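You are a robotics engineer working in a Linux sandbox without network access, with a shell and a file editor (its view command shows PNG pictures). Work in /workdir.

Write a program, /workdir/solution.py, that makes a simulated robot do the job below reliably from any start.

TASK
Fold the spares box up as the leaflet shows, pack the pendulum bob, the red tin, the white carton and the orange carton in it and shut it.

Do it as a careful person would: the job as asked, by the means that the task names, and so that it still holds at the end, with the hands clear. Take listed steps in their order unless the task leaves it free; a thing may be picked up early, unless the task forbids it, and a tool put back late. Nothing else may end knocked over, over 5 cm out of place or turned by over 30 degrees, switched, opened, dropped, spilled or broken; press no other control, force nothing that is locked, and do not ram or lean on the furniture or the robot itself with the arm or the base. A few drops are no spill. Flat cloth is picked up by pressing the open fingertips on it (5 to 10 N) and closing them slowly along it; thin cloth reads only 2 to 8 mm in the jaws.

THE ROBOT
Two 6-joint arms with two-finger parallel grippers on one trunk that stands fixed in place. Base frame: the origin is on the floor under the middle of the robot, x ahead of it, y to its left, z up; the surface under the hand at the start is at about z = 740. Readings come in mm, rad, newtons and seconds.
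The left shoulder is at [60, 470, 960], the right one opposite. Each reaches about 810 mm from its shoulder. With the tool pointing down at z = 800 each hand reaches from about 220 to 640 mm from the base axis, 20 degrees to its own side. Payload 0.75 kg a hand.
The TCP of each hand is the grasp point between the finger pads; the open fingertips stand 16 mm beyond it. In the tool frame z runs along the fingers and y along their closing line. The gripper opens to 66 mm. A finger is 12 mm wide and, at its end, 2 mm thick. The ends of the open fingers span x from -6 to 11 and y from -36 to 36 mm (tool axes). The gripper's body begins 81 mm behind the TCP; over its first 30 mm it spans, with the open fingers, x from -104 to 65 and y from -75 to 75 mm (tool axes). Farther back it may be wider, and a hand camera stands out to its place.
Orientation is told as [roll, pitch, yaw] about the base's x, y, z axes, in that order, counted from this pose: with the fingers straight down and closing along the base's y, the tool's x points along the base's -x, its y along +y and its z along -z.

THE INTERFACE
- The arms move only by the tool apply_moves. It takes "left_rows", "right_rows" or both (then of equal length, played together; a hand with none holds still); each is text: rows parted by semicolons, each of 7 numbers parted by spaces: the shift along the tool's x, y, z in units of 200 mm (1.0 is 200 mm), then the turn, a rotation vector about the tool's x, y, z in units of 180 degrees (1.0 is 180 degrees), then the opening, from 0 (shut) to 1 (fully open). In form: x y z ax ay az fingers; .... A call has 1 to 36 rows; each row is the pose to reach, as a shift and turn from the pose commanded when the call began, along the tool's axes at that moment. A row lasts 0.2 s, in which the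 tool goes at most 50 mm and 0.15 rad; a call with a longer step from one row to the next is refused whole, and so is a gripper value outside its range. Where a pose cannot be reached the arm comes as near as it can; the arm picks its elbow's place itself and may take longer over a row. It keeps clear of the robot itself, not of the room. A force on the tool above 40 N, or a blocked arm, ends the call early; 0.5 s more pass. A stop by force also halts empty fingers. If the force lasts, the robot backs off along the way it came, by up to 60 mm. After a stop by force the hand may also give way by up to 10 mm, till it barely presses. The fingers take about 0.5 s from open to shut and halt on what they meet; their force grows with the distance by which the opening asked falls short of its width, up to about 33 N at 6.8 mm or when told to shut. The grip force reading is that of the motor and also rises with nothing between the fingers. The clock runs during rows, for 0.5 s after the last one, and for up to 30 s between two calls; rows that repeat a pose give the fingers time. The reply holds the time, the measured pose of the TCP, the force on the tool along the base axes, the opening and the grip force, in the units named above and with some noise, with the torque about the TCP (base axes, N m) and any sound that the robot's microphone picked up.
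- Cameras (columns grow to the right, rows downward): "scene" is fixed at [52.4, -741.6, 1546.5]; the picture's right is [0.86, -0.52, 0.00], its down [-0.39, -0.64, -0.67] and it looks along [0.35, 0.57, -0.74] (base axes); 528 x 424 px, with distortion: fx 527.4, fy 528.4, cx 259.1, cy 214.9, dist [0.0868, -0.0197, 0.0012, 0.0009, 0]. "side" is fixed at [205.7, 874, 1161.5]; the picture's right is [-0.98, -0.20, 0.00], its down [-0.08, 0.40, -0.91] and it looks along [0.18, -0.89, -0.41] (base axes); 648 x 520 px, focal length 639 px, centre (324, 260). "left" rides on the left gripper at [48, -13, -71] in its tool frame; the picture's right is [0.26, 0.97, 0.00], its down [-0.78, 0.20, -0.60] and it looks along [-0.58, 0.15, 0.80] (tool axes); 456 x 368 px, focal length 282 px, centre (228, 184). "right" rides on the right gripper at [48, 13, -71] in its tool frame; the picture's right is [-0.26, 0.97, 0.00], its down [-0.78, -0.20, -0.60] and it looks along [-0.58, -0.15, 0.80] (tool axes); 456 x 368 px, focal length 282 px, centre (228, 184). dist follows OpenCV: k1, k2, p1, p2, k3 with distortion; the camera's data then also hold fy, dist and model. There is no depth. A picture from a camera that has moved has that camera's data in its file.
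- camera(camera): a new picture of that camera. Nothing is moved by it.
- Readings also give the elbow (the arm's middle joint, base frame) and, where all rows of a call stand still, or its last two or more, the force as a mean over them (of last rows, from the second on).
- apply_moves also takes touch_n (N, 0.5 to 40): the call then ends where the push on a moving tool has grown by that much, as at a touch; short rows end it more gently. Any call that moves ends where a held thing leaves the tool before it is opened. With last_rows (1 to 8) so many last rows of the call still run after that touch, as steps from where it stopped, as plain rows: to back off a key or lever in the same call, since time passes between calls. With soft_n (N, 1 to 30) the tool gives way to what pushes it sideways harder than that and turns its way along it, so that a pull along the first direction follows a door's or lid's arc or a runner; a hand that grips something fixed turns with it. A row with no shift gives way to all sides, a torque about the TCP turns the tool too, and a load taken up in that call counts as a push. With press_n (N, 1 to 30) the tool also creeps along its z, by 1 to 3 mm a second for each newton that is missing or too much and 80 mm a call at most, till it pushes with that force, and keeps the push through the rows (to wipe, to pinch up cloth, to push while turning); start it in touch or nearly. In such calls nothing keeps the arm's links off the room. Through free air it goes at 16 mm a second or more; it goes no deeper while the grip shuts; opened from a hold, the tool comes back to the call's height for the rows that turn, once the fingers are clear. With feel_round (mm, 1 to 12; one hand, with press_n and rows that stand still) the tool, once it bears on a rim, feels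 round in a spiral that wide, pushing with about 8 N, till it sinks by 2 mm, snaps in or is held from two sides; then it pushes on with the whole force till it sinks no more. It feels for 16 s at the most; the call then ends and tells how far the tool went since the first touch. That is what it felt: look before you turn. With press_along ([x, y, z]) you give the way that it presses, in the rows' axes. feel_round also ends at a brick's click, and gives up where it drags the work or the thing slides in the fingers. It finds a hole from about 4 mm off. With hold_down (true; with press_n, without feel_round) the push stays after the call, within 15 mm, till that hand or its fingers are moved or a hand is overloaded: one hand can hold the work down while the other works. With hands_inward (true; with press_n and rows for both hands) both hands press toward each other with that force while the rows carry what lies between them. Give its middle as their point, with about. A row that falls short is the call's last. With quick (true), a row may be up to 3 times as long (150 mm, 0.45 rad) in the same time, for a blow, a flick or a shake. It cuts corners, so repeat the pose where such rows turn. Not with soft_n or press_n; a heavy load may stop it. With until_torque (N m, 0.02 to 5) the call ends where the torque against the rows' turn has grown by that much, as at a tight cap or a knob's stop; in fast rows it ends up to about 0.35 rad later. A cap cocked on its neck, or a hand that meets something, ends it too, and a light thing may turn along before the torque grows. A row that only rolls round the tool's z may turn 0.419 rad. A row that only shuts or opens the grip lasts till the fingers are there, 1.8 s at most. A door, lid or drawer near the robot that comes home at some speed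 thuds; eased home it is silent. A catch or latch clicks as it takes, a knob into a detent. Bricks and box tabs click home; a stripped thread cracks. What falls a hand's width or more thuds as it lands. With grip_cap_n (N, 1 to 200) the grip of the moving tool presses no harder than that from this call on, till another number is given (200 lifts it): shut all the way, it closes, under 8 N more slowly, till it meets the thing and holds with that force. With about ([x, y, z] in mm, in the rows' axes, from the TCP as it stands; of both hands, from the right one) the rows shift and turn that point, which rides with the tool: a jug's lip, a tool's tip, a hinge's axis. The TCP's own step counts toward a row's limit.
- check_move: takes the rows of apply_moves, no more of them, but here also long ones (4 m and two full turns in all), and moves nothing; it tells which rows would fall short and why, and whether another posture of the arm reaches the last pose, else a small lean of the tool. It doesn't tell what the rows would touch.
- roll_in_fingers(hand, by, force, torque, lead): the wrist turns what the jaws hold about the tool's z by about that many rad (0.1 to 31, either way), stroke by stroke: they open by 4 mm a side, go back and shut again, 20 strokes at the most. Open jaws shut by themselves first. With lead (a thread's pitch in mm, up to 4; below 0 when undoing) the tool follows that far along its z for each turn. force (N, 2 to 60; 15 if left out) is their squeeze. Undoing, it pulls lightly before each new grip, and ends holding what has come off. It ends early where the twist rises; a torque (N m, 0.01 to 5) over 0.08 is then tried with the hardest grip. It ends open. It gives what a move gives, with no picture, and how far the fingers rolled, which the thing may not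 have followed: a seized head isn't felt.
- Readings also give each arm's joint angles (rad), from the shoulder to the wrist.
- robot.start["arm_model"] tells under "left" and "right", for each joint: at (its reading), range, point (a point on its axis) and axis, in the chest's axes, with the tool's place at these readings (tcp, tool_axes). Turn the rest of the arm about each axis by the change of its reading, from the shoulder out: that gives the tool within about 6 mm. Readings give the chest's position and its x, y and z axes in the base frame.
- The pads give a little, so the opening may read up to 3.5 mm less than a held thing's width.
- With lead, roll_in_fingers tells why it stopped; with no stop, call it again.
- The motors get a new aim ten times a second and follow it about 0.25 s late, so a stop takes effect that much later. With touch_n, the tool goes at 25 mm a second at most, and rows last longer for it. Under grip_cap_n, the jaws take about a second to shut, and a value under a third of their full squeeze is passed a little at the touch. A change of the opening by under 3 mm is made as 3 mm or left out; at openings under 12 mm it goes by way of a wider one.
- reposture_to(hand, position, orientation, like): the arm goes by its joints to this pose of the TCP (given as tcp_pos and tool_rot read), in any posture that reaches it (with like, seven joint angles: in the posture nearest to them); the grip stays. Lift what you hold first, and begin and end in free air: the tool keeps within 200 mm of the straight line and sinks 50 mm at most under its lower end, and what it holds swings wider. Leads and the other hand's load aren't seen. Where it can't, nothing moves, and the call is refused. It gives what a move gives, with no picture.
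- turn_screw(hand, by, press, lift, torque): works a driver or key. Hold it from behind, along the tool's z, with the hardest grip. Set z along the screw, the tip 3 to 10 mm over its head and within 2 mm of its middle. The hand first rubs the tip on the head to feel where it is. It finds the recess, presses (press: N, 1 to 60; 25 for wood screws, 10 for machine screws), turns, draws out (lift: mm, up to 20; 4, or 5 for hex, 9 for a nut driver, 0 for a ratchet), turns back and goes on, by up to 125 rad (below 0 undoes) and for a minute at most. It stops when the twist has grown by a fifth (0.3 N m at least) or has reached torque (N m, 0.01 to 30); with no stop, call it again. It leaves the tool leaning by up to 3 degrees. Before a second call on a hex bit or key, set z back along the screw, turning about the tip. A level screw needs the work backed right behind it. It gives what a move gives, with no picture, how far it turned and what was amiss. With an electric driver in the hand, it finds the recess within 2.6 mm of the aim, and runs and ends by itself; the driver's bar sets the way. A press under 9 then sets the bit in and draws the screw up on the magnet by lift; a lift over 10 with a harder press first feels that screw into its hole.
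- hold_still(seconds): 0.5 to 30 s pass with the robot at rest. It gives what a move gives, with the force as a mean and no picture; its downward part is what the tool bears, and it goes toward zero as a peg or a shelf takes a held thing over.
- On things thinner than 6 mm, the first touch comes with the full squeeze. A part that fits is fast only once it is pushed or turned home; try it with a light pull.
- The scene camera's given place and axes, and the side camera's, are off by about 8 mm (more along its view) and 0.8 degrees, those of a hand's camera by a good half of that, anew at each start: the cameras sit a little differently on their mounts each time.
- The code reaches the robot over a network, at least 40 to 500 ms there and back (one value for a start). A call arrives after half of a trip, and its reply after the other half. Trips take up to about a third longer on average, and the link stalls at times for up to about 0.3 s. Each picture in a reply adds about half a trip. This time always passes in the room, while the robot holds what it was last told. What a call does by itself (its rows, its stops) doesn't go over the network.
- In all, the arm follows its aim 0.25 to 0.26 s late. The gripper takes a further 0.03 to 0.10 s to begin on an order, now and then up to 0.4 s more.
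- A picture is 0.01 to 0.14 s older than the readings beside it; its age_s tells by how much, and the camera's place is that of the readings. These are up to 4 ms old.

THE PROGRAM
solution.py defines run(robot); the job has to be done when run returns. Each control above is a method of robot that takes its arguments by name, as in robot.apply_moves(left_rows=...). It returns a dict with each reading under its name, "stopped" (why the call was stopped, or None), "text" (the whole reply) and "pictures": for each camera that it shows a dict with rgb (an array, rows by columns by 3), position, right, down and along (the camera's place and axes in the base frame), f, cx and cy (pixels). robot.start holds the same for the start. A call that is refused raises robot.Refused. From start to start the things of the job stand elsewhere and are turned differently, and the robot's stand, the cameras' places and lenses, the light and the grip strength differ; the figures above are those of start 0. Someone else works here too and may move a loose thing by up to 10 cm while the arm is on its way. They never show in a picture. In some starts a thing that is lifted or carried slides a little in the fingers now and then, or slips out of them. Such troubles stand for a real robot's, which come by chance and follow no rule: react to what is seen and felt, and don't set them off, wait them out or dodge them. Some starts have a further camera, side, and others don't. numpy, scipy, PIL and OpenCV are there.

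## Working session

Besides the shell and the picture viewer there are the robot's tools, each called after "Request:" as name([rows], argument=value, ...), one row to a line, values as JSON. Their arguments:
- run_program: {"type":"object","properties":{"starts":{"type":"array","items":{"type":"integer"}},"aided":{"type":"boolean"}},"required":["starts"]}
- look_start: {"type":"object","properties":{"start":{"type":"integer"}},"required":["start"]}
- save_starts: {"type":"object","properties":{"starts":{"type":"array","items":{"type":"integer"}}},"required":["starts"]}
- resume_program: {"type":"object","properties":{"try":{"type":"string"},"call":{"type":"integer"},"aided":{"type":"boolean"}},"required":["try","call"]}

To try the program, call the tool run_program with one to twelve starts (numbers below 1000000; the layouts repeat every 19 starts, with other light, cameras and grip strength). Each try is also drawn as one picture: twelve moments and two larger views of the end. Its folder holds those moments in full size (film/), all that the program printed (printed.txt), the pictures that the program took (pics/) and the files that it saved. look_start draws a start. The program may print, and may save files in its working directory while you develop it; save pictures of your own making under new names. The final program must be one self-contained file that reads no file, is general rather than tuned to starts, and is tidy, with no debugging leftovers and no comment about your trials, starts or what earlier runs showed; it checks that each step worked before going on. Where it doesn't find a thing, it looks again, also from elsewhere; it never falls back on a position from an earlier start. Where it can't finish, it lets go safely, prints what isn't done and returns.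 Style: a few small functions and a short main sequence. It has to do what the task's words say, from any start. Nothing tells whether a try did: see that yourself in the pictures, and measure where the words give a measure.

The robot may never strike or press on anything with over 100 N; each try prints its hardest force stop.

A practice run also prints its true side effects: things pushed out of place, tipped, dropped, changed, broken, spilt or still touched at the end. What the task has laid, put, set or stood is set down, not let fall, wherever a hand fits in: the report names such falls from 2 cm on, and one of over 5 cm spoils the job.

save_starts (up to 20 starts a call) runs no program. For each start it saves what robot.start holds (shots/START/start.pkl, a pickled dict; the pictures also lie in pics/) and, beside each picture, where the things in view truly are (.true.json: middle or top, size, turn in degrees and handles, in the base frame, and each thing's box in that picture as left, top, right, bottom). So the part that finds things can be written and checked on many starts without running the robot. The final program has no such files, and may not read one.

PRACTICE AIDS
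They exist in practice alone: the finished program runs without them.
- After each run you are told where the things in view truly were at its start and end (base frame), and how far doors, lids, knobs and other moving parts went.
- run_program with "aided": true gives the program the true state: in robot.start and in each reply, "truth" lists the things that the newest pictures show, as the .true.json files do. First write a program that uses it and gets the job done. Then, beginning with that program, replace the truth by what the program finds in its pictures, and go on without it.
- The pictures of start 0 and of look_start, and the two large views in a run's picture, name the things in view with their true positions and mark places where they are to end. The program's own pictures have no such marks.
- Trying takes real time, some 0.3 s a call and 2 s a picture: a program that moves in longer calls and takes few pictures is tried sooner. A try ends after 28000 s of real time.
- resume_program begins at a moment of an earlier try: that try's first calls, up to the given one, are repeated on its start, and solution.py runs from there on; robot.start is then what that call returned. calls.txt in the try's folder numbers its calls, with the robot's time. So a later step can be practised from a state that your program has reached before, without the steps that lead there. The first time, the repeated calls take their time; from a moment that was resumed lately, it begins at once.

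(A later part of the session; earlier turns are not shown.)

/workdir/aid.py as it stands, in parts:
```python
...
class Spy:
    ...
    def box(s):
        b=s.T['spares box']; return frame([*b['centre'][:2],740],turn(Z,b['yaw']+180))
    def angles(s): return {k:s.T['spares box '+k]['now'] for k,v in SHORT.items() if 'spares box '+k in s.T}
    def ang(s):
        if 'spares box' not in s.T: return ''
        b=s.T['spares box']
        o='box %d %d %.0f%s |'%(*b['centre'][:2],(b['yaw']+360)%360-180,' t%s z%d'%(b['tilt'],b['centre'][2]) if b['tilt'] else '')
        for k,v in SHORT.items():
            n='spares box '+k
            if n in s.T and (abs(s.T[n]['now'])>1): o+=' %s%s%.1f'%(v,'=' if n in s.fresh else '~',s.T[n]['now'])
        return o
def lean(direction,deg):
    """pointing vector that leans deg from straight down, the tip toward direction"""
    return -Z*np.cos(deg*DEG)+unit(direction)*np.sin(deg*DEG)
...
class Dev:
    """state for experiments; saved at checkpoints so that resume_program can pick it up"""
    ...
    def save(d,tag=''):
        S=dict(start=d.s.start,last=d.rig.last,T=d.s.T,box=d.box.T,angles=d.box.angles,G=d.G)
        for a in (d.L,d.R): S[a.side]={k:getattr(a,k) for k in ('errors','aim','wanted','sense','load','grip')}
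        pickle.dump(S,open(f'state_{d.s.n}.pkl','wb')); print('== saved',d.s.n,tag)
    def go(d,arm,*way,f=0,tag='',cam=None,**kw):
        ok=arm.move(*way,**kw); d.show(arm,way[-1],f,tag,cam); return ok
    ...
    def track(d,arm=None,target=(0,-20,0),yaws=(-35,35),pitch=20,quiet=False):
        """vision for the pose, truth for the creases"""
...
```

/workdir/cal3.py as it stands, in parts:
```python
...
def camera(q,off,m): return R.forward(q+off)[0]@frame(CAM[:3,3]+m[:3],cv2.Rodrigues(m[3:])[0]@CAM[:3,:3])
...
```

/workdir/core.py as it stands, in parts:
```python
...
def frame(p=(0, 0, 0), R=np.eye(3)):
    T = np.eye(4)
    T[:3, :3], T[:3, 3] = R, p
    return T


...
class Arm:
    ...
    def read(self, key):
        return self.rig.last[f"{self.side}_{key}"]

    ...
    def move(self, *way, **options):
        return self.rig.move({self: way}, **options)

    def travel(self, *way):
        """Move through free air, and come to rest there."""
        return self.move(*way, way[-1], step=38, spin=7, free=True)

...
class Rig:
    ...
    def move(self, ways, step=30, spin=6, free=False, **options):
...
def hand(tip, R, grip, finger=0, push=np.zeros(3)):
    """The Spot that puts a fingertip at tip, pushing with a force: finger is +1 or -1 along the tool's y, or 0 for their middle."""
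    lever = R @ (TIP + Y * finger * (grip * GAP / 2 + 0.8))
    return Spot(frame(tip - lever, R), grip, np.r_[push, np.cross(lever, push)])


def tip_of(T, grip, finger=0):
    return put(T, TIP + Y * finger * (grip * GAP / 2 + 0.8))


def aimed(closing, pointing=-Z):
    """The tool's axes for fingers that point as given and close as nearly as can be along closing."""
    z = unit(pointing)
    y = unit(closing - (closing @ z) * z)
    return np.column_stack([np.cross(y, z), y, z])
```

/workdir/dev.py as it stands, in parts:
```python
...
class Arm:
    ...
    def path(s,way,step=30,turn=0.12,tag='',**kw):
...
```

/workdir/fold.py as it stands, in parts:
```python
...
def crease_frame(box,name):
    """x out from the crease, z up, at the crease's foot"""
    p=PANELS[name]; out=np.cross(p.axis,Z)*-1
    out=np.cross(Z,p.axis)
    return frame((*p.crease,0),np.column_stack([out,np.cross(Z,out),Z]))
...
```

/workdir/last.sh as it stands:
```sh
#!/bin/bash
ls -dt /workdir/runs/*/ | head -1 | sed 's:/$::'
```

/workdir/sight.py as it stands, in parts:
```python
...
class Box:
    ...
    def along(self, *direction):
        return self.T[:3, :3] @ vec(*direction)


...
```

Request:
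resume_program(try="026_start14", call=41, aided=true)

```text
start 14: the program ran to its end; ended at 312 s after 166 calls; force stops 0; side effects: none; picture: runs/029_start14/film.png
truly, at the start (base frame, mm): spares box middle [365.0, -130.0, 741.0], turned 171.0 degrees; pendulum bob middle [343.0, 99.0, 749.0], turned -134.0 degrees; spares box inside top [365.0, -131.0, 743.0], turned 171.0 degrees; red tin middle [439.0, 160.0, 749.0], turned 12.0 degrees; white carton middle [322.0, 244.0, 749.0], turned 73.0 degrees; orange carton middle [583.0, -30.0, 750.0], turned -1.0 degrees; spares box right side middle [255.0, -112.0, 741.0], turned to 0.0 degrees (shut 90.0, open 0.0); spares box back wall middle [348.0, -240.0, 741.0], turned to -0.0 degrees (shut 90.0, open 0.0); spares box front wall middle [382.0, -20.0, 741.0], turned to -0.0 degrees (shut 90.0, open 0.0); spares box right back ear middle [238.0, -222.0, 741.0], turned to 0.0 degrees (shut 90.0, open 0.0); spares box left side middle [475.0, -147.0, 741.0], turned to 0.0 degrees (shut 90.0, open 0.0); spares box right front ear middle [273.0, -1.0, 741.0], turned to -0.0 degrees (shut 90.0, open 0.0); spares box wall top middle [387.0, 8.0, 741.0], turned to -0.0 degrees (shut 90.0, open 0.0); spares box left back ear middle [458.0, -256.0, 741.0], turned to 0.0 degrees (shut 90.0, open 0.0); spares box inner wall middle [391.0, 35.0, 741.0], turned to 0.0 degrees (shut 90.0, open 0.0); spares box left front ear middle [492.0, -36.0, 741.0], turned to -0.0 degrees (shut 90.0, open 0.0)
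truly, at the end (base frame, mm): spares box middle [351.0, -152.0, 742.0], turned -179.0 degrees; pendulum bob middle [343.0, 99.0, 749.0], turned -134.0 degrees; spares box inside top [351.0, -153.0, 743.0], turned -179.0 degrees; red tin middle [439.0, 160.0, 749.0], turned 12.0 degrees; white carton middle [322.0, 244.0, 749.0], turned 73.0 degrees; orange carton middle [583.0, -30.0, 750.0], turned -1.0 degrees; pendulum spider middle [452.0, 330.0, 765.0], turned -92.0 degrees; spares box right side middle [239.0, -154.0, 742.0], turned to 0.2 degrees (shut 90.0, open 0.0); spares box right back ear middle [242.0, -264.0, 742.0], turned to 0.1 degrees (shut 90.0, open 0.0); spares box back wall middle [353.0, -263.0, 742.0], turned to -0.0 degrees (shut 90.0, open 0.0); spares box right front ear middle [237.0, -41.0, 742.0], turned to 0.1 degrees (shut 90.0, open 0.0); spares box front wall middle [348.0, -40.0, 742.0], turned to 0.1 degrees (shut 90.0, open 0.0); spares box left side middle [462.0, -149.0, 742.0], turned to 0.0 degrees (shut 90.0, open 0.0); spares box right lid wing middle [254.0, -374.0, 742.0], turned to 0.1 degrees (shut 90.0, open 0.0); spares box lid middle [355.0, -369.0, 741.0], turned to 0.0 degrees (shut 90.0, open 0.0); spares box left back ear middle [464.0, -260.0, 742.0], turned to 0.4 degrees (shut 90.0, open 0.0)
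truly, parts that move: spares box right side turns from 90 (shut) to 0 (open) degrees: 0 at the start, 0 to 0.2 on the way, 0.2 at the end; spares box back wall turns from 90 (shut) to 0 (open) degrees: -0 at the start, -0 to 0.1 on the way, -0 at the end; spares box front wall turns from 90 (shut) to 0 (open) degrees: -0 at the start, -0 to 0.1 on the way, 0.1 at the end; spares box right back ear turns from 90 (shut) to 0 (open) degrees: 0 at the start, 0 to 0.1 on the way, 0.1 at the end; spares box left side turns from 90 (shut) to 0 (open) degrees: 0 at the start, 0 to 10.7 on the way, 0 at the end; spares box right front ear turns from 90 (shut) to 0 (open) degrees: -0 at the start, -0 to 0.1 on the way, 0.1 at the end; spares box wall top turns from 90 (shut) to 0 (open) degrees: -0 at the start, -0 to -0 on the way, 0 at the end; spares box left back ear turns from 90 (shut) to 0 (open) degrees: 0 at the start, 0 to 0.4 on the way, 0.4 at the end
```

```bash
cd /workdir; cat $(./last.sh)/log.txt | grep -v track
```

```text
LS d10 p18 cap6 t-3.6 pi0 y0 | [-6.2  3.5] [47.7  0.6] g 52.4 4.9 | [-7.   2.9] [46.4  8.2] g 52.1 3.7 | 9.7 9.7 9.7 9.7 9.7 9.7 9.7 | 9.4s g 52.1 3.7
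LS d10 p18 cap9 t-3.6 pi0 y0 | [-5.6  3.1] [50.5  0.7] g 54.5 8.2 | [-6.2  2.6] [49.4  8.7] g 54.3 7.8 | 10.5 10.5 10.5 10.5 10.5 10.5 10.5 | 9.4s g 54.0 6.9
LS d10 p18 cap12 t-3.6 pi0 y0 | [-6.5  2.8] [49.4  0.3] g 54.3 10.2 | [-6.2  3. ] [49.1  9.5] g 54.0 9.6 | 10.7 10.7 10.7 10.7 10.6 10.6 10.6 | 9.3s g 53.7 9.8
LS d10 p18 cap16 t-3.6 pi0 y0 | [-0.6  2.7] [46.9  0.6] g 45.9 14.5 | [-0.8  3.3] [46.4  8.5] g 45.9 14.5 | 9.8 9.8 9.8 9.8 9.8 9.8 9.8 | 9.4s g 45.9 14.0
LS d10 p18 cap9 t-5.5 pi0 y0 | [4.8 3.3] [45.2  0.5] g 38.9 6.7 | [4.7 3.1] [31.6  5.9] g 25.4 0.0 | 0.0 | 0.0s g 25.4 0.0
LS d10 p18 cap9 t-3.6 pi15 y0 | [-4.9  4.8] [49.6  2.4] g 52.9 9.5 | [-5.6  4.7] [48.1 10.4] g 52.4 8.8 | 8.6 8.6 8.6 8.6 8.6 8.5 8.5 | 9.3s g 52.1 7.6
LS d10 p18 cap9 t-3.6 pi-15 y0 | [-5.1  3.6] [50.9  1. ] g 54.5 5.7 | [-3.3  3.5] [35.9  7.5] g 37.8 0.3 | 0.5 | 0.0s g 37.8 0.3
LS d10 p18 cap9 t-3.6 pi0 y15 | [-5.8  3.6] [50.7  1. ] g 57.0 8.8 | [-6.1  3.3] [49.6  9.9] g 56.4 6.9 | 10.7 10.7 10.7 10.7 10.7 10.6 10.6 | 9.4s g 56.4 6.1
RS d10 p18 cap6 t-3.6 pi0 y0 | [11.3 52.6] [12.9 52.5] g 0.0 25.6 | [11.3 57.4] [12.9 57.5] g 0.0 25.4 | 0.2 | 0.0s g 0.0 25.4
RS d10 p18 cap9 t-3.6 pi0 y0 | [11.4 51.2] [12.9 51.1] g 0.0 5.3 | [12.  55.6] [13.6 55.8] g 0.0 4.9 | 0.2 | 0.0s g 0.0 4.9
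RS d10 p18 cap12 t-3.6 pi0 y0 | [13.3 52.9] [14.9 52.8] g 0.0 1.3 | [12.6 57.7] [14.2 57.8] g 0.0 1.6 | 0.2 | 0.0s g 0.0 1.6
```

```bash
cd /workdir; cat >> fold.py <<'E'
def lift2(dv,arm,name,L,along=0,phi1=45,d0=14,d1=3,sg=-1,press=18,squeeze=4.3,rows=7,t0=-4,t1=-2,more=3,**kw):
    H=dv.box.T@crease_frame(dv.box,name); H=H@frame((0,along,0)); out=H[:3,0]; f=-sg
    print('---',name,'phi',phi1,'d',d0,d1,'press',press,'sq',squeeze,'rows',rows,'tilt',t0,t1,'more',more,kw)
    def at(tilt,w,d,z=2.8,push=press,sq=0): return hand(put(H,(-d,0,z)),aimed(sg*out,lean(out,tilt)),max(w-1.6,0)/GAP,f,-Z*push)._replace(grip=max(w-1.6-sq,0)/GAP)
    def geo(phi,d):
        E=vec(d+L*np.cos(phi*DEG),L*np.sin(phi*DEG)-3); return np.arctan2(E[1],E[0])/DEG,np.linalg.norm(E),d
    G=lambda *w,**k: dv.go(arm,*w,f=f,**k)
    wide=min(67.6,d0+L+4)
    arm.move(at(t0,wide,d0,60,0),at(t0,wide,d0,60,0),free=True,grip_cap_n=200)
    G(at(t0,wide,d0,10,0),at(t0,wide,d0,2.8,0),at(t0,wide,d0),step=12,tag='press')
    G(*[at(t0+(t1-t0)*t,wide+(d1+L-wide)*t,d0+(d1-d0)*t,sq=squeeze*t) for t in np.arange(1,6)/5],tag='pinch')
    g=arm.grip
    way=[at(*geo(phi1*t,d1))._replace(grip=g-(more/GAP if phi1*t>16 else 0)) for t in np.arange(1,rows+1)/rows]
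    G(*way,spin=30,tag='roll',cam=arm.side,**kw)
    a,w,d=geo(phi1,d1)
    G(at(a,w,d,push=0)._replace(grip=arm.grip),at(a,min(67,w+14),d+5,8,0),at(a,min(67,w+14),d+5,8,0),tag='open')
    up=hand(put(H,(-d-5,0,8))-lean(out,a)*70,aimed(sg*out,lean(out,a)),arm.grip,f)
    G(up,tag='away',cam=arm.side)
E
cat > solution.py <<'E'
import sys; sys.path.insert(0,'/workdir')
from fold import *
@guard
def run(s):
    d=Dev(s,('026_start14',41)); R=d.R
    lift2(d,R,'left side',49.5,sg=-1); d.track()
    lift2(d,R,'right side',49.5,sg=1,t0=-3.5,t1=-1.5); d.track()
    lift2(d,R,'left lid wing',42,along=-230,sg=-1,d0=16,phi1=36); d.track()
    lift2(d,R,'right lid wing',42,along=230,sg=1,d0=16,t0=-3.5,t1=-1.5); d.track()
    lift2(d,R,'lid flap',41.3,sg=-1,d0=16); d.track()
    d.save()
E
```

```text
(no output)
```

Request:
resume_program(try="026_start14", call=41, aided=true)

```text
start 14: the program ran to its end; ended at 170 s after 60 calls; force stops 0; side effects: none; picture: runs/030_start14/film.png
truly, at the start (base frame, mm): spares box middle [365.0, -130.0, 741.0], turned 171.0 degrees; pendulum bob middle [343.0, 99.0, 749.0], turned -134.0 degrees; spares box inside top [365.0, -131.0, 743.0], turned 171.0 degrees; red tin middle [439.0, 160.0, 749.0], turned 12.0 degrees; white carton middle [322.0, 244.0, 749.0], turned 73.0 degrees; orange carton middle [583.0, -30.0, 750.0], turned -1.0 degrees; spares box right side middle [255.0, -112.0, 741.0], turned to 0.0 degrees (shut 90.0, open 0.0); spares box back wall middle [348.0, -240.0, 741.0], turned to -0.0 degrees (shut 90.0, open 0.0); spares box front wall middle [382.0, -20.0, 741.0], turned to -0.0 degrees (shut 90.0, open 0.0); spares box right back ear middle [238.0, -222.0, 741.0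], turned to 0.0 degrees (shut 90.0, open 0.0); spares box left side middle [475.0, -147.0, 741.0], turned to 0.0 degrees (shut 90.0, open 0.0); spares box right front ear middle [273.0, -1.0, 741.0], turned to -0.0 degrees (shut 90.0, open 0.0); spares box wall top middle [387.0, 8.0, 741.0], turned to -0.0 degrees (shut 90.0, open 0.0); spares box left back ear middle [458.0, -256.0, 741.0], turned to 0.0 degrees (shut 90.0, open 0.0); spares box inner wall middle [391.0, 35.0, 741.0], turned to 0.0 degrees (shut 90.0, open 0.0); spares box left front ear middle [492.0, -36.0, 741.0], turned to -0.0 degrees (shut 90.0, open 0.0)
truly, at the end (base frame, mm): spares box middle [392.0, -139.0, 742.0], turned 180.0 degrees; pendulum bob middle [343.0, 99.0, 749.0], turned -134.0 degrees; spares box inside top [392.0, -141.0, 743.0], turned 180.0 degrees; red tin middle [439.0, 160.0, 749.0], turned 12.0 degrees; white carton middle [322.0, 244.0, 749.0], turned 73.0 degrees; orange carton middle [583.0, -30.0, 750.0], turned -1.0 degrees; pendulum spider middle [452.0, 330.0, 765.0], turned -92.0 degrees; spares box back wall middle [391.0, -250.0, 742.0], turned to -0.0 degrees (shut 90.0, open 0.0); spares box right back ear middle [281.0, -249.0, 742.0], turned to 0.4 degrees (shut 90.0, open 0.0); spares box right side middle [281.0, -139.0, 742.0], turned to 0.3 degrees (shut 90.0, open 0.0); spares box right lid wing middle [291.0, -359.0, 747.0], turned to 17.5 degrees (shut 90.0, open 0.0); spares box lid middle [391.0, -356.0, 741.0], turned to 0.0 degrees (shut 90.0, open 0.0); spares box left back ear middle [502.0, -250.0, 742.0], turned to 0.3 degrees (shut 90.0, open 0.0); spares box left side middle [503.0, -139.0, 742.0], turned to 0.4 degrees (shut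 90.0, open 0.0); spares box front wall middle [392.0, -28.0, 742.0], turned to 0.1 degrees (shut 90.0, open 0.0); spares box inner wall middle [392.0, 28.0, 742.0], turned to -0.0 degrees (shut 90.0, open 0.0)
truly, parts that move: spares box right side turns from 90 (shut) to 0 (open) degrees: 0 at the start, 0 to 1.3 on the way, 0.3 at the end; spares box back wall turns from 90 (shut) to 0 (open) degrees: -0 at the start, -0.2 to 0.2 on the way, -0 at the end; spares box front wall turns from 90 (shut) to 0 (open) degrees: -0 at the start, -0 to 0.3 on the way, 0.1 at the end; spares box right back ear turns from 90 (shut) to 0 (open) degrees: 0 at the start, 0 to 0.5 on the way, 0.4 at the end; spares box left side turns from 90 (shut) to 0 (open) degrees: 0 at the start, 0 to 1.4 on the way, 0.4 at the end; spares box right front ear turns from 90 (shut) to 0 (open) degrees: -0 at the start, -0 to 0.3 on the way, 0.3 at the end; spares box wall top turns from 90 (shut) to 0 (open) degrees: -0 at the start, -0.1 to -0 on the way, -0 at the end; spares box left back ear turns from 90 (shut) to 0 (open) degrees: 0 at the start, 0 to 0.4 on the way, 0.3 at the end
```

```bash
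cd /workdir; cat $(./last.sh)/log.txt | grep -v track
```

```text
--- left side phi 45 d 14 3 press 18 sq 4.3 rows 7 tilt -4 -2 more 3 {}
 43 r press  [72.   0.2  3.7] dp [-1.3  0.4  1.2] dr [-0.2 -0.4  0.1] F [ 6  4 24] g 64.5 0.0   box 397 -143 1 |
 44 r pinch  [82.4 -0.4  3.4] dp [-2.2 -0.2  0.6] dr [-0.2 -0.1  0.3] F [12  9 12] g 48.9 7.7   box 394 -143 1 | LS=1.4
 46 r roll   [82.  -0.3  3.6] dp [-3.3 -0.5 -1.1] dr [ 0.5  0.7 -0.4] F [9 9 6] g 42.4 0.0   box 392 -144 1 |
 47 r open   [76.3 -3.   6.5] dp [-2.2 -2.8 -1.7] dr [-0.3  0.3  0.2] F [  8   9 -10] g 61.8 0.2   box 387 -145 1 |
 49 r away   [31.9 -2.  61.3] dp [-1.5 -1.7 -0.5] dr [-0.3  0.3  0.5] F [ 7  9 -8] g 61.8 0.2   box 387 -145 1 |
--- right side phi 45 d 14 3 press 18 sq 4.3 rows 7 tilt -3.5 -1.5 more 3 {}
 55 r press  [-72.8   0.2   5.2] dp [0.2 0.2 2.2] dr [-0.1 -0.3 -0. ] F [ 0 -1 28] g 64.8 0.1   box 387 -145 1 |
 56 r pinch  [-83.4  -0.3   3.3] dp [-0.  -0.3  0.4] dr [-0.3 -0.2  0.2] F [-5 -6 22] g 51.0 16.5   box 388 -145 1 | RS=1.3
 58 r roll   [-88.2   0.6   3.8] dp [-2.3  0.9 -1.4] dr [-0.6 -0.7 -0. ] F [-11 -12  24] g 41.0 0.0   box 389 -145 1 |
 59 r open   [-80.2  -0.4   6.2] dp [-1.4 -0.1 -1.8] dr [-0.4  0.4 -0.1] F [11 11 -8] g 61.8 0.0   box 394 -144 1 |
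 61 r away   [-32.4  -0.4  60.4] dp [ 1.1 -0.3 -1.2] dr [-0.2 -0.   0.1] F [-12  -9   2] g 61.8 0.0   box 394 -144 1 |
--- left lid wing phi 36 d 16 3 press 18 sq 4.3 rows 7 tilt -4 -2 more 3 {}
 67 r press  [  66.1 -229.1    3. ] dp [-0.1  1.   0.5] dr [-0.  -0.5  0.2] F [-1  0 25] g 60.2 0.0   box 394 -144 1 |
 68 r pinch  [  78.7 -229.1    2.5] dp [-1.4  1.1 -0.2] dr [-0.  -0.1  0.4] F [ 6  0 15] g 41.3 6.1   box 393 -143 0 | LW=1.6
 70 r roll   [  80.6 -228.3    4.8] dp [-0.7  1.3  0.3] dr [ 0.7  1.1 -0.6] F [7 1 1] g 34.8 0.1   box 392 -143 0 |
 71 r open   [  74.5 -228.4    6.7] dp [ 0.3  1.5 -1.2] dr [ 0.4 -0.3  0.3] F [ 2  0 -3] g 55.1 0.1   box 389 -142 -1 |
 73 r away   [  37.6 -229.9   67.1] dp [-1.1  0.5 -1.4] dr [-0.5 -0.   0.4] F [ 9  3 -6] g 55.1 0.1   box 389 -142 -1 |
--- right lid wing phi 45 d 16 3 press 18 sq 4.3 rows 7 tilt -3.5 -1.5 more 3 {}
 79 r press  [ -67.1 -231.2    3.8] dp [-1.3 -1.1  1. ] dr [-0.4  0.  -0. ] F [ 0  0 30] g 60.8 0.0   box 389 -142 -1 |
 80 r pinch  [ -79.3 -230.9    3.3] dp [ 0.7 -0.9  0.5] dr [-0.2  0.1  0.3] F [-4 -2  7] g 41.3 7.6   box 388 -142 0 | RW=1.6
 82 r roll   [ -81.6 -230.5    3.6] dp [-1.3 -0.5 -0.1] dr [-0.1  0.4  0.5] F [-14  -5  32] g 37.5 3.5   box 388 -141 0 | RW=42.1
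 83 r open   [ -76.1 -230.5    6.1] dp [-1.7 -0.2 -1.9] dr [-0.5  0.6 -0. ] F [ 9  4 -8] g 54.3 0.1   box 391 -141 0 | RW=17.5
 85 r away   [ -31.1 -229.3   59.2] dp [-1.1  0.8 -3. ] dr [-0.4  0.5  0.2] F [-1  0 -8] g 54.3 0.0   box 391 -141 0 | RW=17.5
--- lid flap phi 45 d 16 3 press 18 sq 4.3 rows 7 tilt -4 -2 more 3 {}
 91 r press  [  -1.5 -284.4    3.2] dp [-1.4 -0.9  0.6] dr [-0.5  0.1  0.2] F [-4 -2 28] g 60.2 0.1   box 391 -141 0 | RW=17.5
 92 r pinch  [  -1.7 -297.5    2.6] dp [-1.5 -0.1 -0.1] dr [-0.2  0.2  0.4] F [-2  0 13] g 41.6 8.9   box 391 -140 0 | RW=17.5 FL=1.8
 94 r roll   [  -0.5 -298.6    2.9] dp [-0.6 -1.1 -0.5] dr [-0.1 -0.1  0. ] F [-10  -4  27] g 38.1 15.9   box 391 -140 0 | RW=17.5 FL=42.8
 95 r open   [  -1.5 -294.2    5.2] dp [-1.3 -2.1 -2.7] dr [-0.7  0.4  0.1] F [ 6  3 -8] g 54.0 0.1   box 392 -139 0 | RW=17.5 FL=17.5
 97 r away   [  -0.1 -247.4   59.5] dp [ 0.1  0.3 -2.8] dr [-0.3  0.2  0.7] F [-1 -1 -7] g 54.0 0.1   box 392 -139 0 | RW=17.5 FL=17.5
== saved 101 
```

```bash
cd /workdir; cat >> fold.py <<'E'
def steps(dv,arm,name,L,along=0,phi1=44,d0=14,d1=4,sg=-1,press=18,squeeze=4.3,t0=-4,t1=-2,low=7,dphi=4):
    H=dv.box.T@crease_frame(dv.box,name); H=H@frame((0,along,0)); out=H[:3,0]; f=-sg; s=dv.s
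    print('---',name,'phi',phi1,'d',d0,d1,'press',press,'sq',squeeze,'tilt',t0,t1,'low',low)
    def at(tilt,w,d,z=2.8,push=press,sq=0): return hand(put(H,(-d,0,z)),aimed(sg*out,lean(out,tilt)),max(w-1.6,0)/GAP,f,-Z*push)._replace(grip=max(w-1.6-sq,0)/GAP)
    def geo(phi,d):
        E=vec(d+L*np.cos(phi*DEG),L*np.sin(phi*DEG)-3); return np.arctan2(E[1],E[0])/DEG,np.linalg.norm(E),d
    def log(tag):
        s.camera(camera=arm.side); Bi=inv(H); A,B=[put(Bi,tip_of(arm.pose,arm.read('grip_width')/66,k)) for k in (f,-f)]; phi=s.angles()[name]
        print(s.n,tag,'A',A[[0,2]],'B',B[[0,2]],'phi %.1f e %.1f'%(phi,1.5+L*np.sin(phi*DEG)+1.5*np.cos(phi*DEG)-B[2]),'g %.1f/%.1f N %.1f'%(arm.grip*66,arm.read('grip_width'),arm.read('grasp_force')),(Bi[:3,:3]@vec(*arm.read('wrist_force'))).round(),s.ang()[:15],dv.rig.last['stopped'] or '')
        return phi
    wide=min(67.6,d0+L+4)
    arm.move(at(t0,wide,d0,60,0),at(t0,wide,d0,60,0),free=True,grip_cap_n=200)
    arm.move(at(t0,wide,d0,10,0),at(t0,wide,d0,2.8,0),at(t0,wide,d0),step=12); log('press')
    arm.move(*[at(t0+(t1-t0)*t,wide+(d1+L-wide)*t,d0+(d1-d0)*t,sq=squeeze*t) for t in np.arange(1,6)/5]); log('pinch')
    for phi in np.arange(dphi,phi1+1,dphi):
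        g=arm.grip-(3.1/GAP if arm.read('grasp_force')<low else 0)
        arm.move(at(*geo(phi,d1))._replace(grip=g))
        if log('%d'%phi)<phi/2-2: break
    a,w,d=geo(phi,d1)
    arm.move(at(a,w,d,push=0)._replace(grip=arm.grip),at(a,min(67,w+14),d+5,8,0),at(a,min(67,w+14),d+5,8,0))
    arm.move(hand(put(H,(-d-5,0,8))-lean(out,a)*70,aimed(sg*out,lean(out,a)),arm.grip,f))
E
cat > solution.py <<'E'
import sys; sys.path.insert(0,'/workdir')
from fold import *
@guard
def run(s):
    d=Dev(s,('026_start14',41)); R=d.R
    steps(d,R,'left side',49.5,sg=-1); d.track()
    steps(d,R,'right side',49.5,sg=1,t0=-3.5,t1=-1.5,d1=5,squeeze=3); d.track()
    steps(d,R,'left lid wing',42,along=-230,sg=-1,d0=16,phi1=36); d.track()
    d.save()
E
```

```text
(no output)
```

Request:
resume_program(try="026_start14", call=41, aided=true)

```text
start 14: the program ran to its end; ended at 147 s after 75 calls; force stops 0; side effects: none; picture: runs/031_start14/film.png
truly, at the start (base frame, mm): spares box middle [365.0, -130.0, 741.0], turned 171.0 degrees; pendulum bob middle [343.0, 99.0, 749.0], turned -134.0 degrees; spares box inside top [365.0, -131.0, 743.0], turned 171.0 degrees; red tin middle [439.0, 160.0, 749.0], turned 12.0 degrees; white carton middle [322.0, 244.0, 749.0], turned 73.0 degrees; orange carton middle [583.0, -30.0, 750.0], turned -1.0 degrees; spares box right side middle [255.0, -112.0, 741.0], turned to 0.0 degrees (shut 90.0, open 0.0); spares box back wall middle [348.0, -240.0, 741.0], turned to -0.0 degrees (shut 90.0, open 0.0); spares box front wall middle [382.0, -20.0, 741.0], turned to -0.0 degrees (shut 90.0, open 0.0); spares box right back ear middle [238.0, -222.0, 741.0], turned to 0.0 degrees (shut 90.0, open 0.0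); spares box left side middle [475.0, -147.0, 741.0], turned to 0.0 degrees (shut 90.0, open 0.0); spares box right front ear middle [273.0, -1.0, 741.0], turned to -0.0 degrees (shut 90.0, open 0.0); spares box wall top middle [387.0, 8.0, 741.0], turned to -0.0 degrees (shut 90.0, open 0.0); spares box left back ear middle [458.0, -256.0, 741.0], turned to 0.0 degrees (shut 90.0, open 0.0); spares box inner wall middle [391.0, 35.0, 741.0], turned to 0.0 degrees (shut 90.0, open 0.0); spares box left front ear middle [492.0, -36.0, 741.0], turned to -0.0 degrees (shut 90.0, open 0.0)
truly, at the end (base frame, mm): spares box middle [386.0, -142.0, 742.0], turned -180.0 degrees; pendulum bob middle [343.0, 99.0, 749.0], turned -134.0 degrees; spares box inside top [386.0, -144.0, 743.0], turned -180.0 degrees; red tin middle [439.0, 160.0, 749.0], turned 12.0 degrees; white carton middle [322.0, 244.0, 749.0], turned 73.0 degrees; orange carton middle [583.0, -30.0, 750.0], turned -1.0 degrees; pendulum spider middle [452.0, 330.0, 765.0], turned -92.0 degrees; spares box right back ear middle [277.0, -253.0, 749.0], turned to 0.1 degrees (shut 90.0, open 0.0); spares box back wall middle [386.0, -253.0, 742.0], turned to -0.0 degrees (shut 90.0, open 0.0); spares box right side middle [276.0, -143.0, 749.0], turned to 18.6 degrees (shut 90.0, open 0.0); spares box lid middle [387.0, -359.0, 741.0], turned to 0.0 degrees (shut 90.0, open 0.0); spares box right lid wing middle [286.0, -363.0, 742.0], turned to 0.1 degrees (shut 90.0, open 0.0); spares box left back ear middle [497.0, -252.0, 742.0], turned to 0.3 degrees (shut 90.0, open 0.0); spares box left side middle [497.0, -141.0, 742.0], turned to 0.1 degrees (shut 90.0, open 0.0); spares box right front ear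 middle [275.0, -30.0, 749.0], turned to 0.0 degrees (shut 90.0, open 0.0); spares box front wall middle [385.0, -31.0, 742.0], turned to 0.2 degrees (shut 90.0, open 0.0)
truly, parts that move: spares box right side turns from 90 (shut) to 0 (open) degrees: 0 at the start, 0 to 45.3 on the way, 18.6 at the end; spares box back wall turns from 90 (shut) to 0 (open) degrees: -0 at the start, -0.1 to 0.1 on the way, -0 at the end; spares box front wall turns from 90 (shut) to 0 (open) degrees: -0 at the start, -0 to 0.3 on the way, 0.2 at the end; spares box right back ear turns from 90 (shut) to 0 (open) degrees: 0 at the start, 0 to 0.1 on the way, 0.1 at the end; spares box left side turns from 90 (shut) to 0 (open) degrees: 0 at the start, 0 to 15.1 on the way, 0.1 at the end; spares box right front ear turns from 90 (shut) to 0 (open) degrees: -0 at the start, -0 to -0 on the way, 0 at the end; spares box wall top turns from 90 (shut) to 0 (open) degrees: -0 at the start, -0 to -0 on the way, -0 at the end; spares box left back ear turns from 90 (shut) to 0 (open) degrees: 0 at the start, 0 to 0.3 on the way, 0.3 at the end
```

```bash
cd /workdir; cat $(./last.sh)/log.txt
```

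```text
--- left side phi 44 d 14 4 press 18 sq 4.3 tilt -4 -2 low 7
44 press A [-14.5   4.1] B [51.5 -0.3] phi -0.0 e 3.3 g 65.9/64.5 N 0.0 [-9. -7. 26.] box 397 -143 1  
46 pinch A [-4.4  2.7] B [46.9  0.7] phi 1.3 e 3.4 g 47.6/49.7 N 8.3 [ 1.  1. 12.] box 395 -143 1  
48 4 A [-4.5  3. ] B [46.8  3.4] phi 4.0 e 3.0 g 47.6/49.7 N 8.0 [12. 10. 11.] box 395 -143 1  
50 8 A [-4.5  2.8] B [46.3  6.3] phi 7.6 e 3.2 g 47.6/49.4 N 7.7 [13. 10. 10.] box 395 -143 1  
52 12 A [-4.3  3.2] B [46.3 10. ] phi 11.5 e 2.8 g 47.6/49.4 N 7.1 [12.  9. 11.] box 395 -143 1  
54 16 A [-4.2  3. ] B [45.8 12.9] phi 15.1 e 2.9 g 47.6/49.4 N 6.7 [13. 11.  9.] box 395 -143 1  
56 20 A [-3.4  3.6] B [40.2 15.1] phi 0.0 e -12.1 g 44.5/43.5 N 0.1 [13. 11.  9.] box 393 -144 1  
 62 track [ 0.6 -0.5  0.3  0.1 -0.  -0.2] 472 {} box 384 -145 2 |
--- right side phi 44 d 14 5 press 18 sq 3 tilt -3.5 -1.5 low 7
65 press A [-13.9   4.6] B [51.9  0.6] phi 0.1 e 2.5 g 65.9/64.3 N 0.0 [-2. -1. 28.] box 384 -145 2  
67 pinch A [-6.6  3.7] B [50.6  2.4] phi 2.0 e 2.3 g 49.9/55.6 N 19.3 [ 7.  9. 22.] box 384 -145 2  
69 4 A [-7.1  3.8] B [50.1  4.3] phi 3.9 e 2.0 g 49.9/55.6 N 19.5 [ 7. 10. 22.] box 384 -145 2  
71 8 A [-5.8  3. ] B [51.   7.1] phi 8.2 e 3.0 g 49.9/55.4 N 19.2 [ 8. 10. 24.] box 384 -145 2  
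73 12 A [-5.2  3.7] B [50.2 11.4] phi 12.2 e 2.1 g 49.9/54.3 N 15.3 [ 8. 10. 23.] box 384 -145 2  
75 16 A [-5.2  3.4] B [49.3 14.4] phi 16.3 e 2.5 g 49.9/54.0 N 15.2 [ 9. 10. 25.] box 384 -145 2  
77 20 A [-5.1  3. ] B [48.3 17.4] phi 20.3 e 2.7 g 49.9/53.7 N 13.3 [ 8. 12. 26.] box 384 -145 2  
79 24 A [-5.6  3.1] B [46.6 20.8] phi 24.4 e 2.5 g 49.9/53.5 N 12.5 [10. 12. 27.] box 384 -145 2  
81 28 A [-5.5  3. ] B [45.3 23.7] phi 28.3 e 2.5 g 49.9/53.2 N 11.4 [ 9. 12. 26.] box 384 -145 2  
83 32 A [-5.5  3.5] B [43.5 27.5] phi 32.6 e 2.0 g 49.9/52.9 N 10.4 [10. 12. 27.] box 384 -145 2  
85 36 A [-5.7  3.3] B [41.2 30.1] phi 36.7 e 2.2 g 49.9/52.4 N 9.3 [12. 14. 30.] box 384 -145 2  
87 40 A [-5.4  3.5] B [39.  33.2] phi 41.1 e 2.0 g 49.9/51.8 N 8.2 [12. 12. 29.] box 384 -145 2  
89 44 A [-5.3  4. ] B [36.7 36.2] phi 45.2 e 1.5 g 49.9/51.3 N 9.0 [13. 12. 31.] box 384 -145 2  
 95 track [-0.6  0.2  0.4  0.1 -0.   0.2] 424 {'RS': -1.0} box 388 -144 1 | RS=18.6
--- left lid wing phi 36 d 16 4 press 18 sq 4.3 tilt -4 -2 low 7
98 press A [-15.3   3.1] B [45.3 -1. ] phi 0.0 e 4.0 g 60.4/59.1 N 0.1 [-5. -1. 27.] box 388 -144 1  
100 pinch A [-3.9  2.4] B [40.5  0.6] phi 1.0 e 3.1 g 40.1/42.9 N 7.6 [ 9.  1. 13.] box 387 -143 1  
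102 4 A [-3.5  2.5] B [41.   2.4] phi 3.5 e 3.2 g 40.1/42.9 N 7.8 [ 9.  2. 13.] box 387 -143 1  
104 8 A [-3.4  2.5] B [40.8  5.1] phi 7.2 e 3.2 g 40.1/42.7 N 7.2 [ 9.  2. 12.] box 387 -143 1  
106 12 A [-3.4  2.6] B [40.3  7.8] phi 10.9 e 3.1 g 40.1/42.4 N 7.2 [12.  2. 10.] box 387 -143 1  
108 16 A [-3.   3.4] B [40.2 11.4] phi 14.5 e 2.0 g 40.1/42.4 N 7.1 [12.  3. 10.] box 387 -143 1  
110 20 A [-3.9  2.4] B [36.2 12.5] phi 0.1 e -9.4 g 40.1/39.7 N 0.0 [10.  2. 10.] box 388 -143 1  
116 track [-0.2 -0.5  0.3  0.1 -0.   0.3] 436 {'RS': 0.7} box 386 -142 0 | RS=18.6
== saved 116 
```

```bash
cd /workdir; cat >> fold.py <<'E'
def ratchet(dv,arm,name,L,phi0,along=0,a1=38,d=14,sg=-1,press=18,N=13,a0=-2,flat=False,da=10):
    H=dv.box.T@crease_frame(dv.box,name); H=H@frame((0,along,0)); out=H[:3,0]; f=-sg; s=dv.s
    print('---',name,'phi',phi0,'a',a0,a1,'d',d,'press',press,'N',N)
    def at(tilt,w,d=d,z=2.8,push=press): return hand(put(H,(-d,0,z)),aimed(sg*out,lean(out,tilt)),max(w-1.6,0)/GAP,f,-Z*push)
    def log(tag):
        s.camera(camera=arm.side); Bi=inv(H); A,B=[put(Bi,tip_of(arm.pose,arm.read('grip_width')/66,k)) for k in (f,-f)]; phi=s.angles()[name]
        print(s.n,tag,'A',A[[0,2]],'B',B[[0,2]],'phi %.1f'%phi,'g %.1f/%.1f N %.1f'%(arm.grip*66,arm.read('grip_width'),arm.read('grasp_force')),(Bi[:3,:3]@vec(*arm.read('wrist_force'))).round(),s.ang()[:15],dv.rig.last['stopped'] or '')
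        return phi
    w=(d+L*np.cos(phi0*DEG))*np.cos(a0*DEG)+L*np.sin(phi0*DEG)*np.sin(a0*DEG); wide=min(67.6,w+8)
    arm.move(at(a0,wide,d,70,0),at(a0,wide,d,70,0),free=True,grip_cap_n=200)
    arm.move(at(a0,wide,d,10,0),at(a0,wide,d,2.8,0),at(a0,wide),step=12); log('press')
    arm.move(*[at(a0,w)._replace(grip=(w-5)/GAP)]*2); log('pinch')
    for a in np.arange(a0+da,a1+1,da):
        w=arm.read('grip_width'); g=min(arm.grip,(w-N/3.5-2)/GAP)
        arm.move(*[at(a,w-1)._replace(grip=g)]*2); log('%d'%a)
    while flat and arm.read('grip_width')>d*np.cos(a*DEG)+2 and flat<12:
        flat+=1; w=arm.read('grip_width'); arm.move(*[at(a,w-4)._replace(grip=(w-8)/GAP)]*2); log('close')
    w=arm.read('grip_width')+1.6
    arm.move(at(a,w,push=0)._replace(grip=arm.grip),at(a,w,d,7,0)._replace(grip=arm.grip),at(a/2,60,d+8,8,0),at(a/2,60,d+8,8,0)); log('open')
    arm.move(hand(put(H,(-d-8,0,8))-lean(out,a/2)*70,aimed(sg*out,lean(out,a/2)),arm.grip,f)); return log('away')
E
cat > solution.py <<'E'
import sys; sys.path.insert(0,'/workdir')
from fold import *
@guard
def run(s):
    d=Dev(s,('031_start14',116)); R=d.R
    p=ratchet(d,R,'right side',49.5,18.6,sg=1); d.track()
    p=ratchet(d,R,'right side',49.5,p,sg=1,a1=30,flat=True); d.track()
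    for k in range(3):
        s.hold_still(seconds=10); s.camera(camera='right'); print(s.ang())
    d.save()
E
```

```text
(no output)
```

Request:
resume_program(try="031_start14", call=116, aided=true)

```text
start 14: the program ran to its end; ended at 228 s after 52 calls; force stops 0; side effects: none; picture: runs/032_start14/film.png
truly, at the start (base frame, mm): spares box middle [365.0, -130.0, 741.0], turned 171.0 degrees; pendulum bob middle [343.0, 99.0, 749.0], turned -134.0 degrees; spares box inside top [365.0, -131.0, 743.0], turned 171.0 degrees; red tin middle [439.0, 160.0, 749.0], turned 12.0 degrees; white carton middle [322.0, 244.0, 749.0], turned 73.0 degrees; orange carton middle [583.0, -30.0, 750.0], turned -1.0 degrees; spares box right side middle [255.0, -112.0, 741.0], turned to 0.0 degrees (shut 90.0, open 0.0); spares box back wall middle [348.0, -240.0, 741.0], turned to -0.0 degrees (shut 90.0, open 0.0); spares box front wall middle [382.0, -20.0, 741.0], turned to -0.0 degrees (shut 90.0, open 0.0); spares box right back ear middle [238.0, -222.0, 741.0], turned to 0.0 degrees (shut 90.0, open 0.0); spares box left side middle [475.0, -147.0, 741.0], turned to 0.0 degrees (shut 90.0, open 0.0); spares box right front ear middle [273.0, -1.0, 741.0], turned to -0.0 degrees (shut 90.0, open 0.0); spares box wall top middle [387.0, 8.0, 741.0], turned to -0.0 degrees (shut 90.0, open 0.0); spares box left back ear middle [458.0, -256.0, 741.0], turned to 0.0 degrees (shut 90.0, open 0.0); spares box inner wall middle [391.0, 35.0, 741.0], turned to 0.0 degrees (shut 90.0, open 0.0); spares box left front ear middle [492.0, -36.0, 741.0], turned to -0.0 degrees (shut 90.0, open 0.0)
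truly, at the end (base frame, mm): spares box middle [425.0, -138.0, 741.0], turned 178.0 degrees; pendulum bob middle [343.0, 99.0, 749.0], turned -134.0 degrees; spares box inside top [425.0, -140.0, 743.0], turned 178.0 degrees; red tin middle [439.0, 160.0, 749.0], turned 12.0 degrees; white carton middle [322.0, 244.0, 749.0], turned 73.0 degrees; orange carton middle [595.0, -30.0, 750.0], turned -2.0 degrees; pendulum spider middle [452.0, 330.0, 765.0], turned -92.0 degrees; spares box right back ear middle [322.0, -245.0, 762.0], turned to 0.1 degrees (shut 90.0, open 0.0); spares box right side middle [325.0, -135.0, 763.0], turned to 58.4 degrees (shut 90.0, open 0.0); spares box back wall middle [421.0, -249.0, 741.0], turned to -0.0 degrees (shut 90.0, open 0.0); spares box lid middle [417.0, -355.0, 741.0], turned to -0.0 degrees (shut 90.0, open 0.0); spares box right lid wing middle [316.0, -355.0, 742.0], turned to 0.1 degrees (shut 90.0, open 0.0); spares box left back ear middle [532.0, -253.0, 742.0], turned to 0.3 degrees (shut 90.0, open 0.0); spares box right front ear middle [329.0, -22.0, 762.0], turned to -0.0 degrees (shut 90.0, open 0.0); spares box left side middle [536.0, -142.0, 742.0], turned to 0.3 degrees (shut 90.0, open 0.0); spares box front wall middle [429.0, -27.0, 742.0], turned to 0.3 degrees (shut 90.0, open 0.0)
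truly, parts that move: spares box right side turns from 90 (shut) to 0 (open) degrees: 0 at the start, 0 to 111.6 on the way, 58.4 at the end; spares box back wall turns from 90 (shut) to 0 (open) degrees: -0 at the start, -0.1 to 0.2 on the way, -0 at the end; spares box front wall turns from 90 (shut) to 0 (open) degrees: -0 at the start, -0 to 0.5 on the way, 0.3 at the end; spares box right back ear turns from 90 (shut) to 0 (open) degrees: 0 at the start, 0 to 0.1 on the way, 0.1 at the end; spares box left side turns from 90 (shut) to 0 (open) degrees: 0 at the start, 0 to 15.1 on the way, 0.3 at the end; spares box right front ear turns from 90 (shut) to 0 (open) degrees: -0 at the start, -0 to -0 on the way, -0 at the end; spares box wall top turns from 90 (shut) to 0 (open) degrees: -0 at the start, -0.1 to -0 on the way, -0.1 at the end; spares box left back ear turns from 90 (shut) to 0 (open) degrees: 0 at the start, 0 to 0.3 on the way, 0.3 at the end
```

```bash
cd /workdir; cat $(./last.sh)/log.txt
```

```text
--- right side phi 18.6 a -2 38 d 14 press 18 N 13
119 press A [-16.    3.6] B [51.5  1. ] phi 18.6 g 66.0/65.9 N 0.1 [ 1.  2. 25.] box 386 -142 0  
121 pinch A [-13.4   3.4] B [46.5  1.4] phi 19.4 g 55.3/58.3 N 10.3 [ 7.  9. 23.] box 385 -142 0  
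123 8 A [-11.4   3.7] B [44.4 11.7] phi 32.7 g 52.6/54.8 N 8.6 [10. 11. 24.] box 385 -142 0  
125 18 A [-9.4  3.1] B [40.1 19.3] phi 44.2 g 49.1/50.5 N 4.8 [13. 14. 26.] box 387 -142 0  
127 28 A [-7.1  3.4] B [34.3 25.6] phi 51.9 g 44.8/45.4 N 4.1 [14. 13. 27.] box 390 -142 0  
129 38 A [-8.2  4.4] B [26.2 31.4] phi 59.8 g 39.7/42.1 N 13.0 [15. 14. 29.] box 394 -140 0  
131 open A [-23.1   5.8] B [34.1 25.6] phi 28.8 g 58.4/58.9 N 0.1 [ -9. -10.  -7.] box 403 -140 -1 
133 away A [-46.1  71.9] B [11.1 91.7] phi 28.8 g 58.4/58.9 N 0.0 [ 1.  0. -6.] box 403 -140 -1 
137 track [-0.5  0.5  0.2  0.1 -0.  -0.3] 433 {'RS': -0.0} box 403 -140 -1 | RS=28.8
--- right side phi 28.8 a -2 30 d 14 press 18 N 13
140 press A [-13.6   3.7] B [50.1  1.2] phi 28.8 g 62.9/62.1 N 0.3 [ 0.  0. 21.] box 403 -140 -1 
142 pinch A [-11.3   3.5] B [43.  2.] phi 31.3 g 51.5/52.7 N 5.2 [ 6.  8. 24.] box 401 -140 -1 
144 8 A [-10.7   3.5] B [37.3 10.6] phi 50.8 g 47.0/47.0 N 0.0 [ 8. 11. 22.] box 401 -140 -1 
146 18 A [-10.7   3.3] B [29.3 16.3] phi 69.0 g 41.3/40.5 N 0.0 [10. 11. 22.] box 401 -140 -1 
148 28 A [-11.3   4.1] B [20.2 20.7] phi 86.6 g 34.8/34.0 N 0.0 [10. 12. 24.] box 401 -140 -1 
150 close A [-8.2  3.3] B [14.8 15.7] phi 92.7 g 26.0/24.6 N 0.1 [10.  9. 25.] box 403 -140 -1 
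152 close A [-7.5  3.9] B [ 7.2 11.8] phi 102.5 g 16.6/15.1 N 0.0 [14. 13. 27.] box 404 -140 -1 
154 close A [-6.3  3.3] B [1.1 7.3] phi 111.6 g 7.1/6.8 N 0.1 [13. 13. 26.] box 404 -140 -1 
156 open A [-21.3   6.2] B [37. 21.] phi 58.4 g 58.4/58.6 N 0.0 [ -9. -11.  -6.] box 425 -138 -2 
158 away A [-39.2  74.4] B [19.2 89. ] phi 58.4 g 58.4/58.6 N 0.0 [-1. -0. -7.] box 425 -138 -2 
162 track [-1.  -0.5 -0.1 -0.  -0.   0. ] 374 {'RS': -0.6} box 425 -138 -2 | RS=58.4
box 425 -138 -2 | RS=58.4
box 425 -138 -2 | RS=58.4
box 425 -138 -2 | RS=58.4
== saved 168 
```

```bash
cd /workdir; cat >> fold.py <<'E'
def hold(dv,arm,at,back,deg=40,press=14,closing=None):
    """shut fingertips pressed on the box at a point, the hand leaning back that way"""
    B=dv.box; back=B.along(*back); R=aimed(np.cross(Z,back) if closing is None else B.along(*closing),lean(-back,deg))
    sp=lambda z,F=0: hand(B.at(*at,z),R,0,0,-Z*F)
    arm.travel(sp(90)); dv.go(arm,sp(12),sp(5),sp(5,press),step=20,tag='hold')
    return sp
E
cat > solution.py <<'E'
import sys; sys.path.insert(0,'/workdir')
from fold import *
@guard
def run(s):
    d=Dev(s,('032_start14',168)); R,L=d.R,d.L; B=d.box
    R.travel(hand(B.at(-140,-60,100),aimed(-Y),0.5))
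    sp=hold(d,L,(0,60),(0,1,0))
    H=B.T@crease_frame(B,'right side'); out=H[:3,0]
    def arc(phi,r=38): 
        return hand(put(H,(r*np.cos(phi*DEG)+(4+3*abs(np.sin(phi*DEG)))*np.sin(phi*DEG),40,1.5+r*np.sin(phi*DEG)-2*np.cos(phi*DEG))),aimed(-Y),0.5)
    R.move(hand(put(H,(50,40,70)),aimed(-Y),0.5),arc(30))
    for top,wait in ((110,0.5),(110,20),(130,.5),(150,.5),(165,.5),(178,.5)):
        d.go(R,*[arc(p) for p in np.arange(50,top+1,4)],tag='to%d'%top,cam='right')
        d.rig.last=s.hold_still(seconds=wait)
        d.go(R,*[arc(p) for p in np.arange(top,40,-8)],tag='back',cam='right')
    s.camera(camera='side'); s.camera(camera='scene')
    d.save()
E
```

```text
(no output)
```

Request:
resume_program(try="032_start14", call=168, aided=true)

```text
start 14: the program ran to its end; ended at 320 s after 36 calls; force stops 0; side effects: wp is still touched; picture: runs/033_start14/film.png
truly, at the start (base frame, mm): spares box middle [365.0, -130.0, 741.0], turned 171.0 degrees; pendulum bob middle [343.0, 99.0, 749.0], turned -134.0 degrees; spares box inside top [365.0, -131.0, 743.0], turned 171.0 degrees; red tin middle [439.0, 160.0, 749.0], turned 12.0 degrees; white carton middle [322.0, 244.0, 749.0], turned 73.0 degrees; orange carton middle [583.0, -30.0, 750.0], turned -1.0 degrees; spares box right side middle [255.0, -112.0, 741.0], turned to 0.0 degrees (shut 90.0, open 0.0); spares box back wall middle [348.0, -240.0, 741.0], turned to -0.0 degrees (shut 90.0, open 0.0); spares box front wall middle [382.0, -20.0, 741.0], turned to -0.0 degrees (shut 90.0, open 0.0); spares box right back ear middle [238.0, -222.0, 741.0], turned to 0.0 degrees (shut 90.0, open 0.0); spares box left side middle [475.0, -147.0, 741.0], turned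 to 0.0 degrees (shut 90.0, open 0.0); spares box right front ear middle [273.0, -1.0, 741.0], turned to -0.0 degrees (shut 90.0, open 0.0); spares box wall top middle [387.0, 8.0, 741.0], turned to -0.0 degrees (shut 90.0, open 0.0); spares box left back ear middle [458.0, -256.0, 741.0], turned to 0.0 degrees (shut 90.0, open 0.0); spares box inner wall middle [391.0, 35.0, 741.0], turned to 0.0 degrees (shut 90.0, open 0.0); spares box left front ear middle [492.0, -36.0, 741.0], turned to -0.0 degrees (shut 90.0, open 0.0)
truly, at the end (base frame, mm): spares box middle [428.0, -139.0, 741.0], turned 179.0 degrees; pendulum bob middle [343.0, 99.0, 749.0], turned -134.0 degrees; spares box inside top [428.0, -140.0, 743.0], turned 179.0 degrees; red tin middle [439.0, 160.0, 749.0], turned 12.0 degrees; white carton middle [322.0, 244.0, 749.0], turned 73.0 degrees; orange carton middle [595.0, -30.0, 750.0], turned -2.0 degrees; spares box front wall middle [430.0, -27.0, 742.0], turned to 0.1 degrees (shut 90.0, open 0.0); spares box right side middle [343.0, -137.0, 766.0], turned to 93.4 degrees (shut 90.0, open 0.0); spares box wall top middle [430.0, 1.0, 742.0], turned to -0.1 degrees (shut 90.0, open 0.0); spares box right back ear middle [323.0, -241.0, 767.0], turned to -40.9 degrees (shut 90.0, open 0.0); spares box inner wall middle [431.0, 28.0, 742.0], turned to -0.0 degrees (shut 90.0, open 0.0); spares box right front ear middle [326.0, -32.0, 767.0], turned to -40.9 degrees (shut 90.0, open 0.0); spares box left front ear middle [541.0, -28.0, 742.0], turned to 0.4 degrees (shut 90.0, open 0.0); spares box left side middle [539.0, -140.0, 742.0], turned to 0.3 degrees (shut 90.0, open 0.0); spares box back wall middle [426.0, -250.0, 742.0], turned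 to 0.1 degrees (shut 90.0, open 0.0); spares box right lid wing middle [323.0, -357.0, 742.0], turned to 0.1 degrees (shut 90.0, open 0.0)
truly, parts that move: spares box right side turns from 90 (shut) to 0 (open) degrees: 0 at the start, 0 to 161.5 on the way, 93.4 at the end; spares box back wall turns from 90 (shut) to 0 (open) degrees: -0 at the start, -0 to 0.2 on the way, 0.1 at the end; spares box front wall turns from 90 (shut) to 0 (open) degrees: -0 at the start, -0 to 0.5 on the way, 0.1 at the end; spares box right back ear turns from 90 (shut) to 0 (open) degrees: 0 at the start, -78.9 to 0.1 on the way, -40.9 at the end; spares box left side turns from 90 (shut) to 0 (open) degrees: 0 at the start, 0 to 0.3 on the way, 0.3 at the end; spares box right front ear turns from 90 (shut) to 0 (open) degrees: -0 at the start, -78.9 to -0 on the way, -40.9 at the end; spares box wall top turns from 90 (shut) to 0 (open) degrees: -0 at the start, -0.1 to -0 on the way, -0.1 at the end; spares box left back ear turns from 90 (shut) to 0 (open) degrees: 0 at the start, 0 to 0.3 on the way, 0.2 at the end
```

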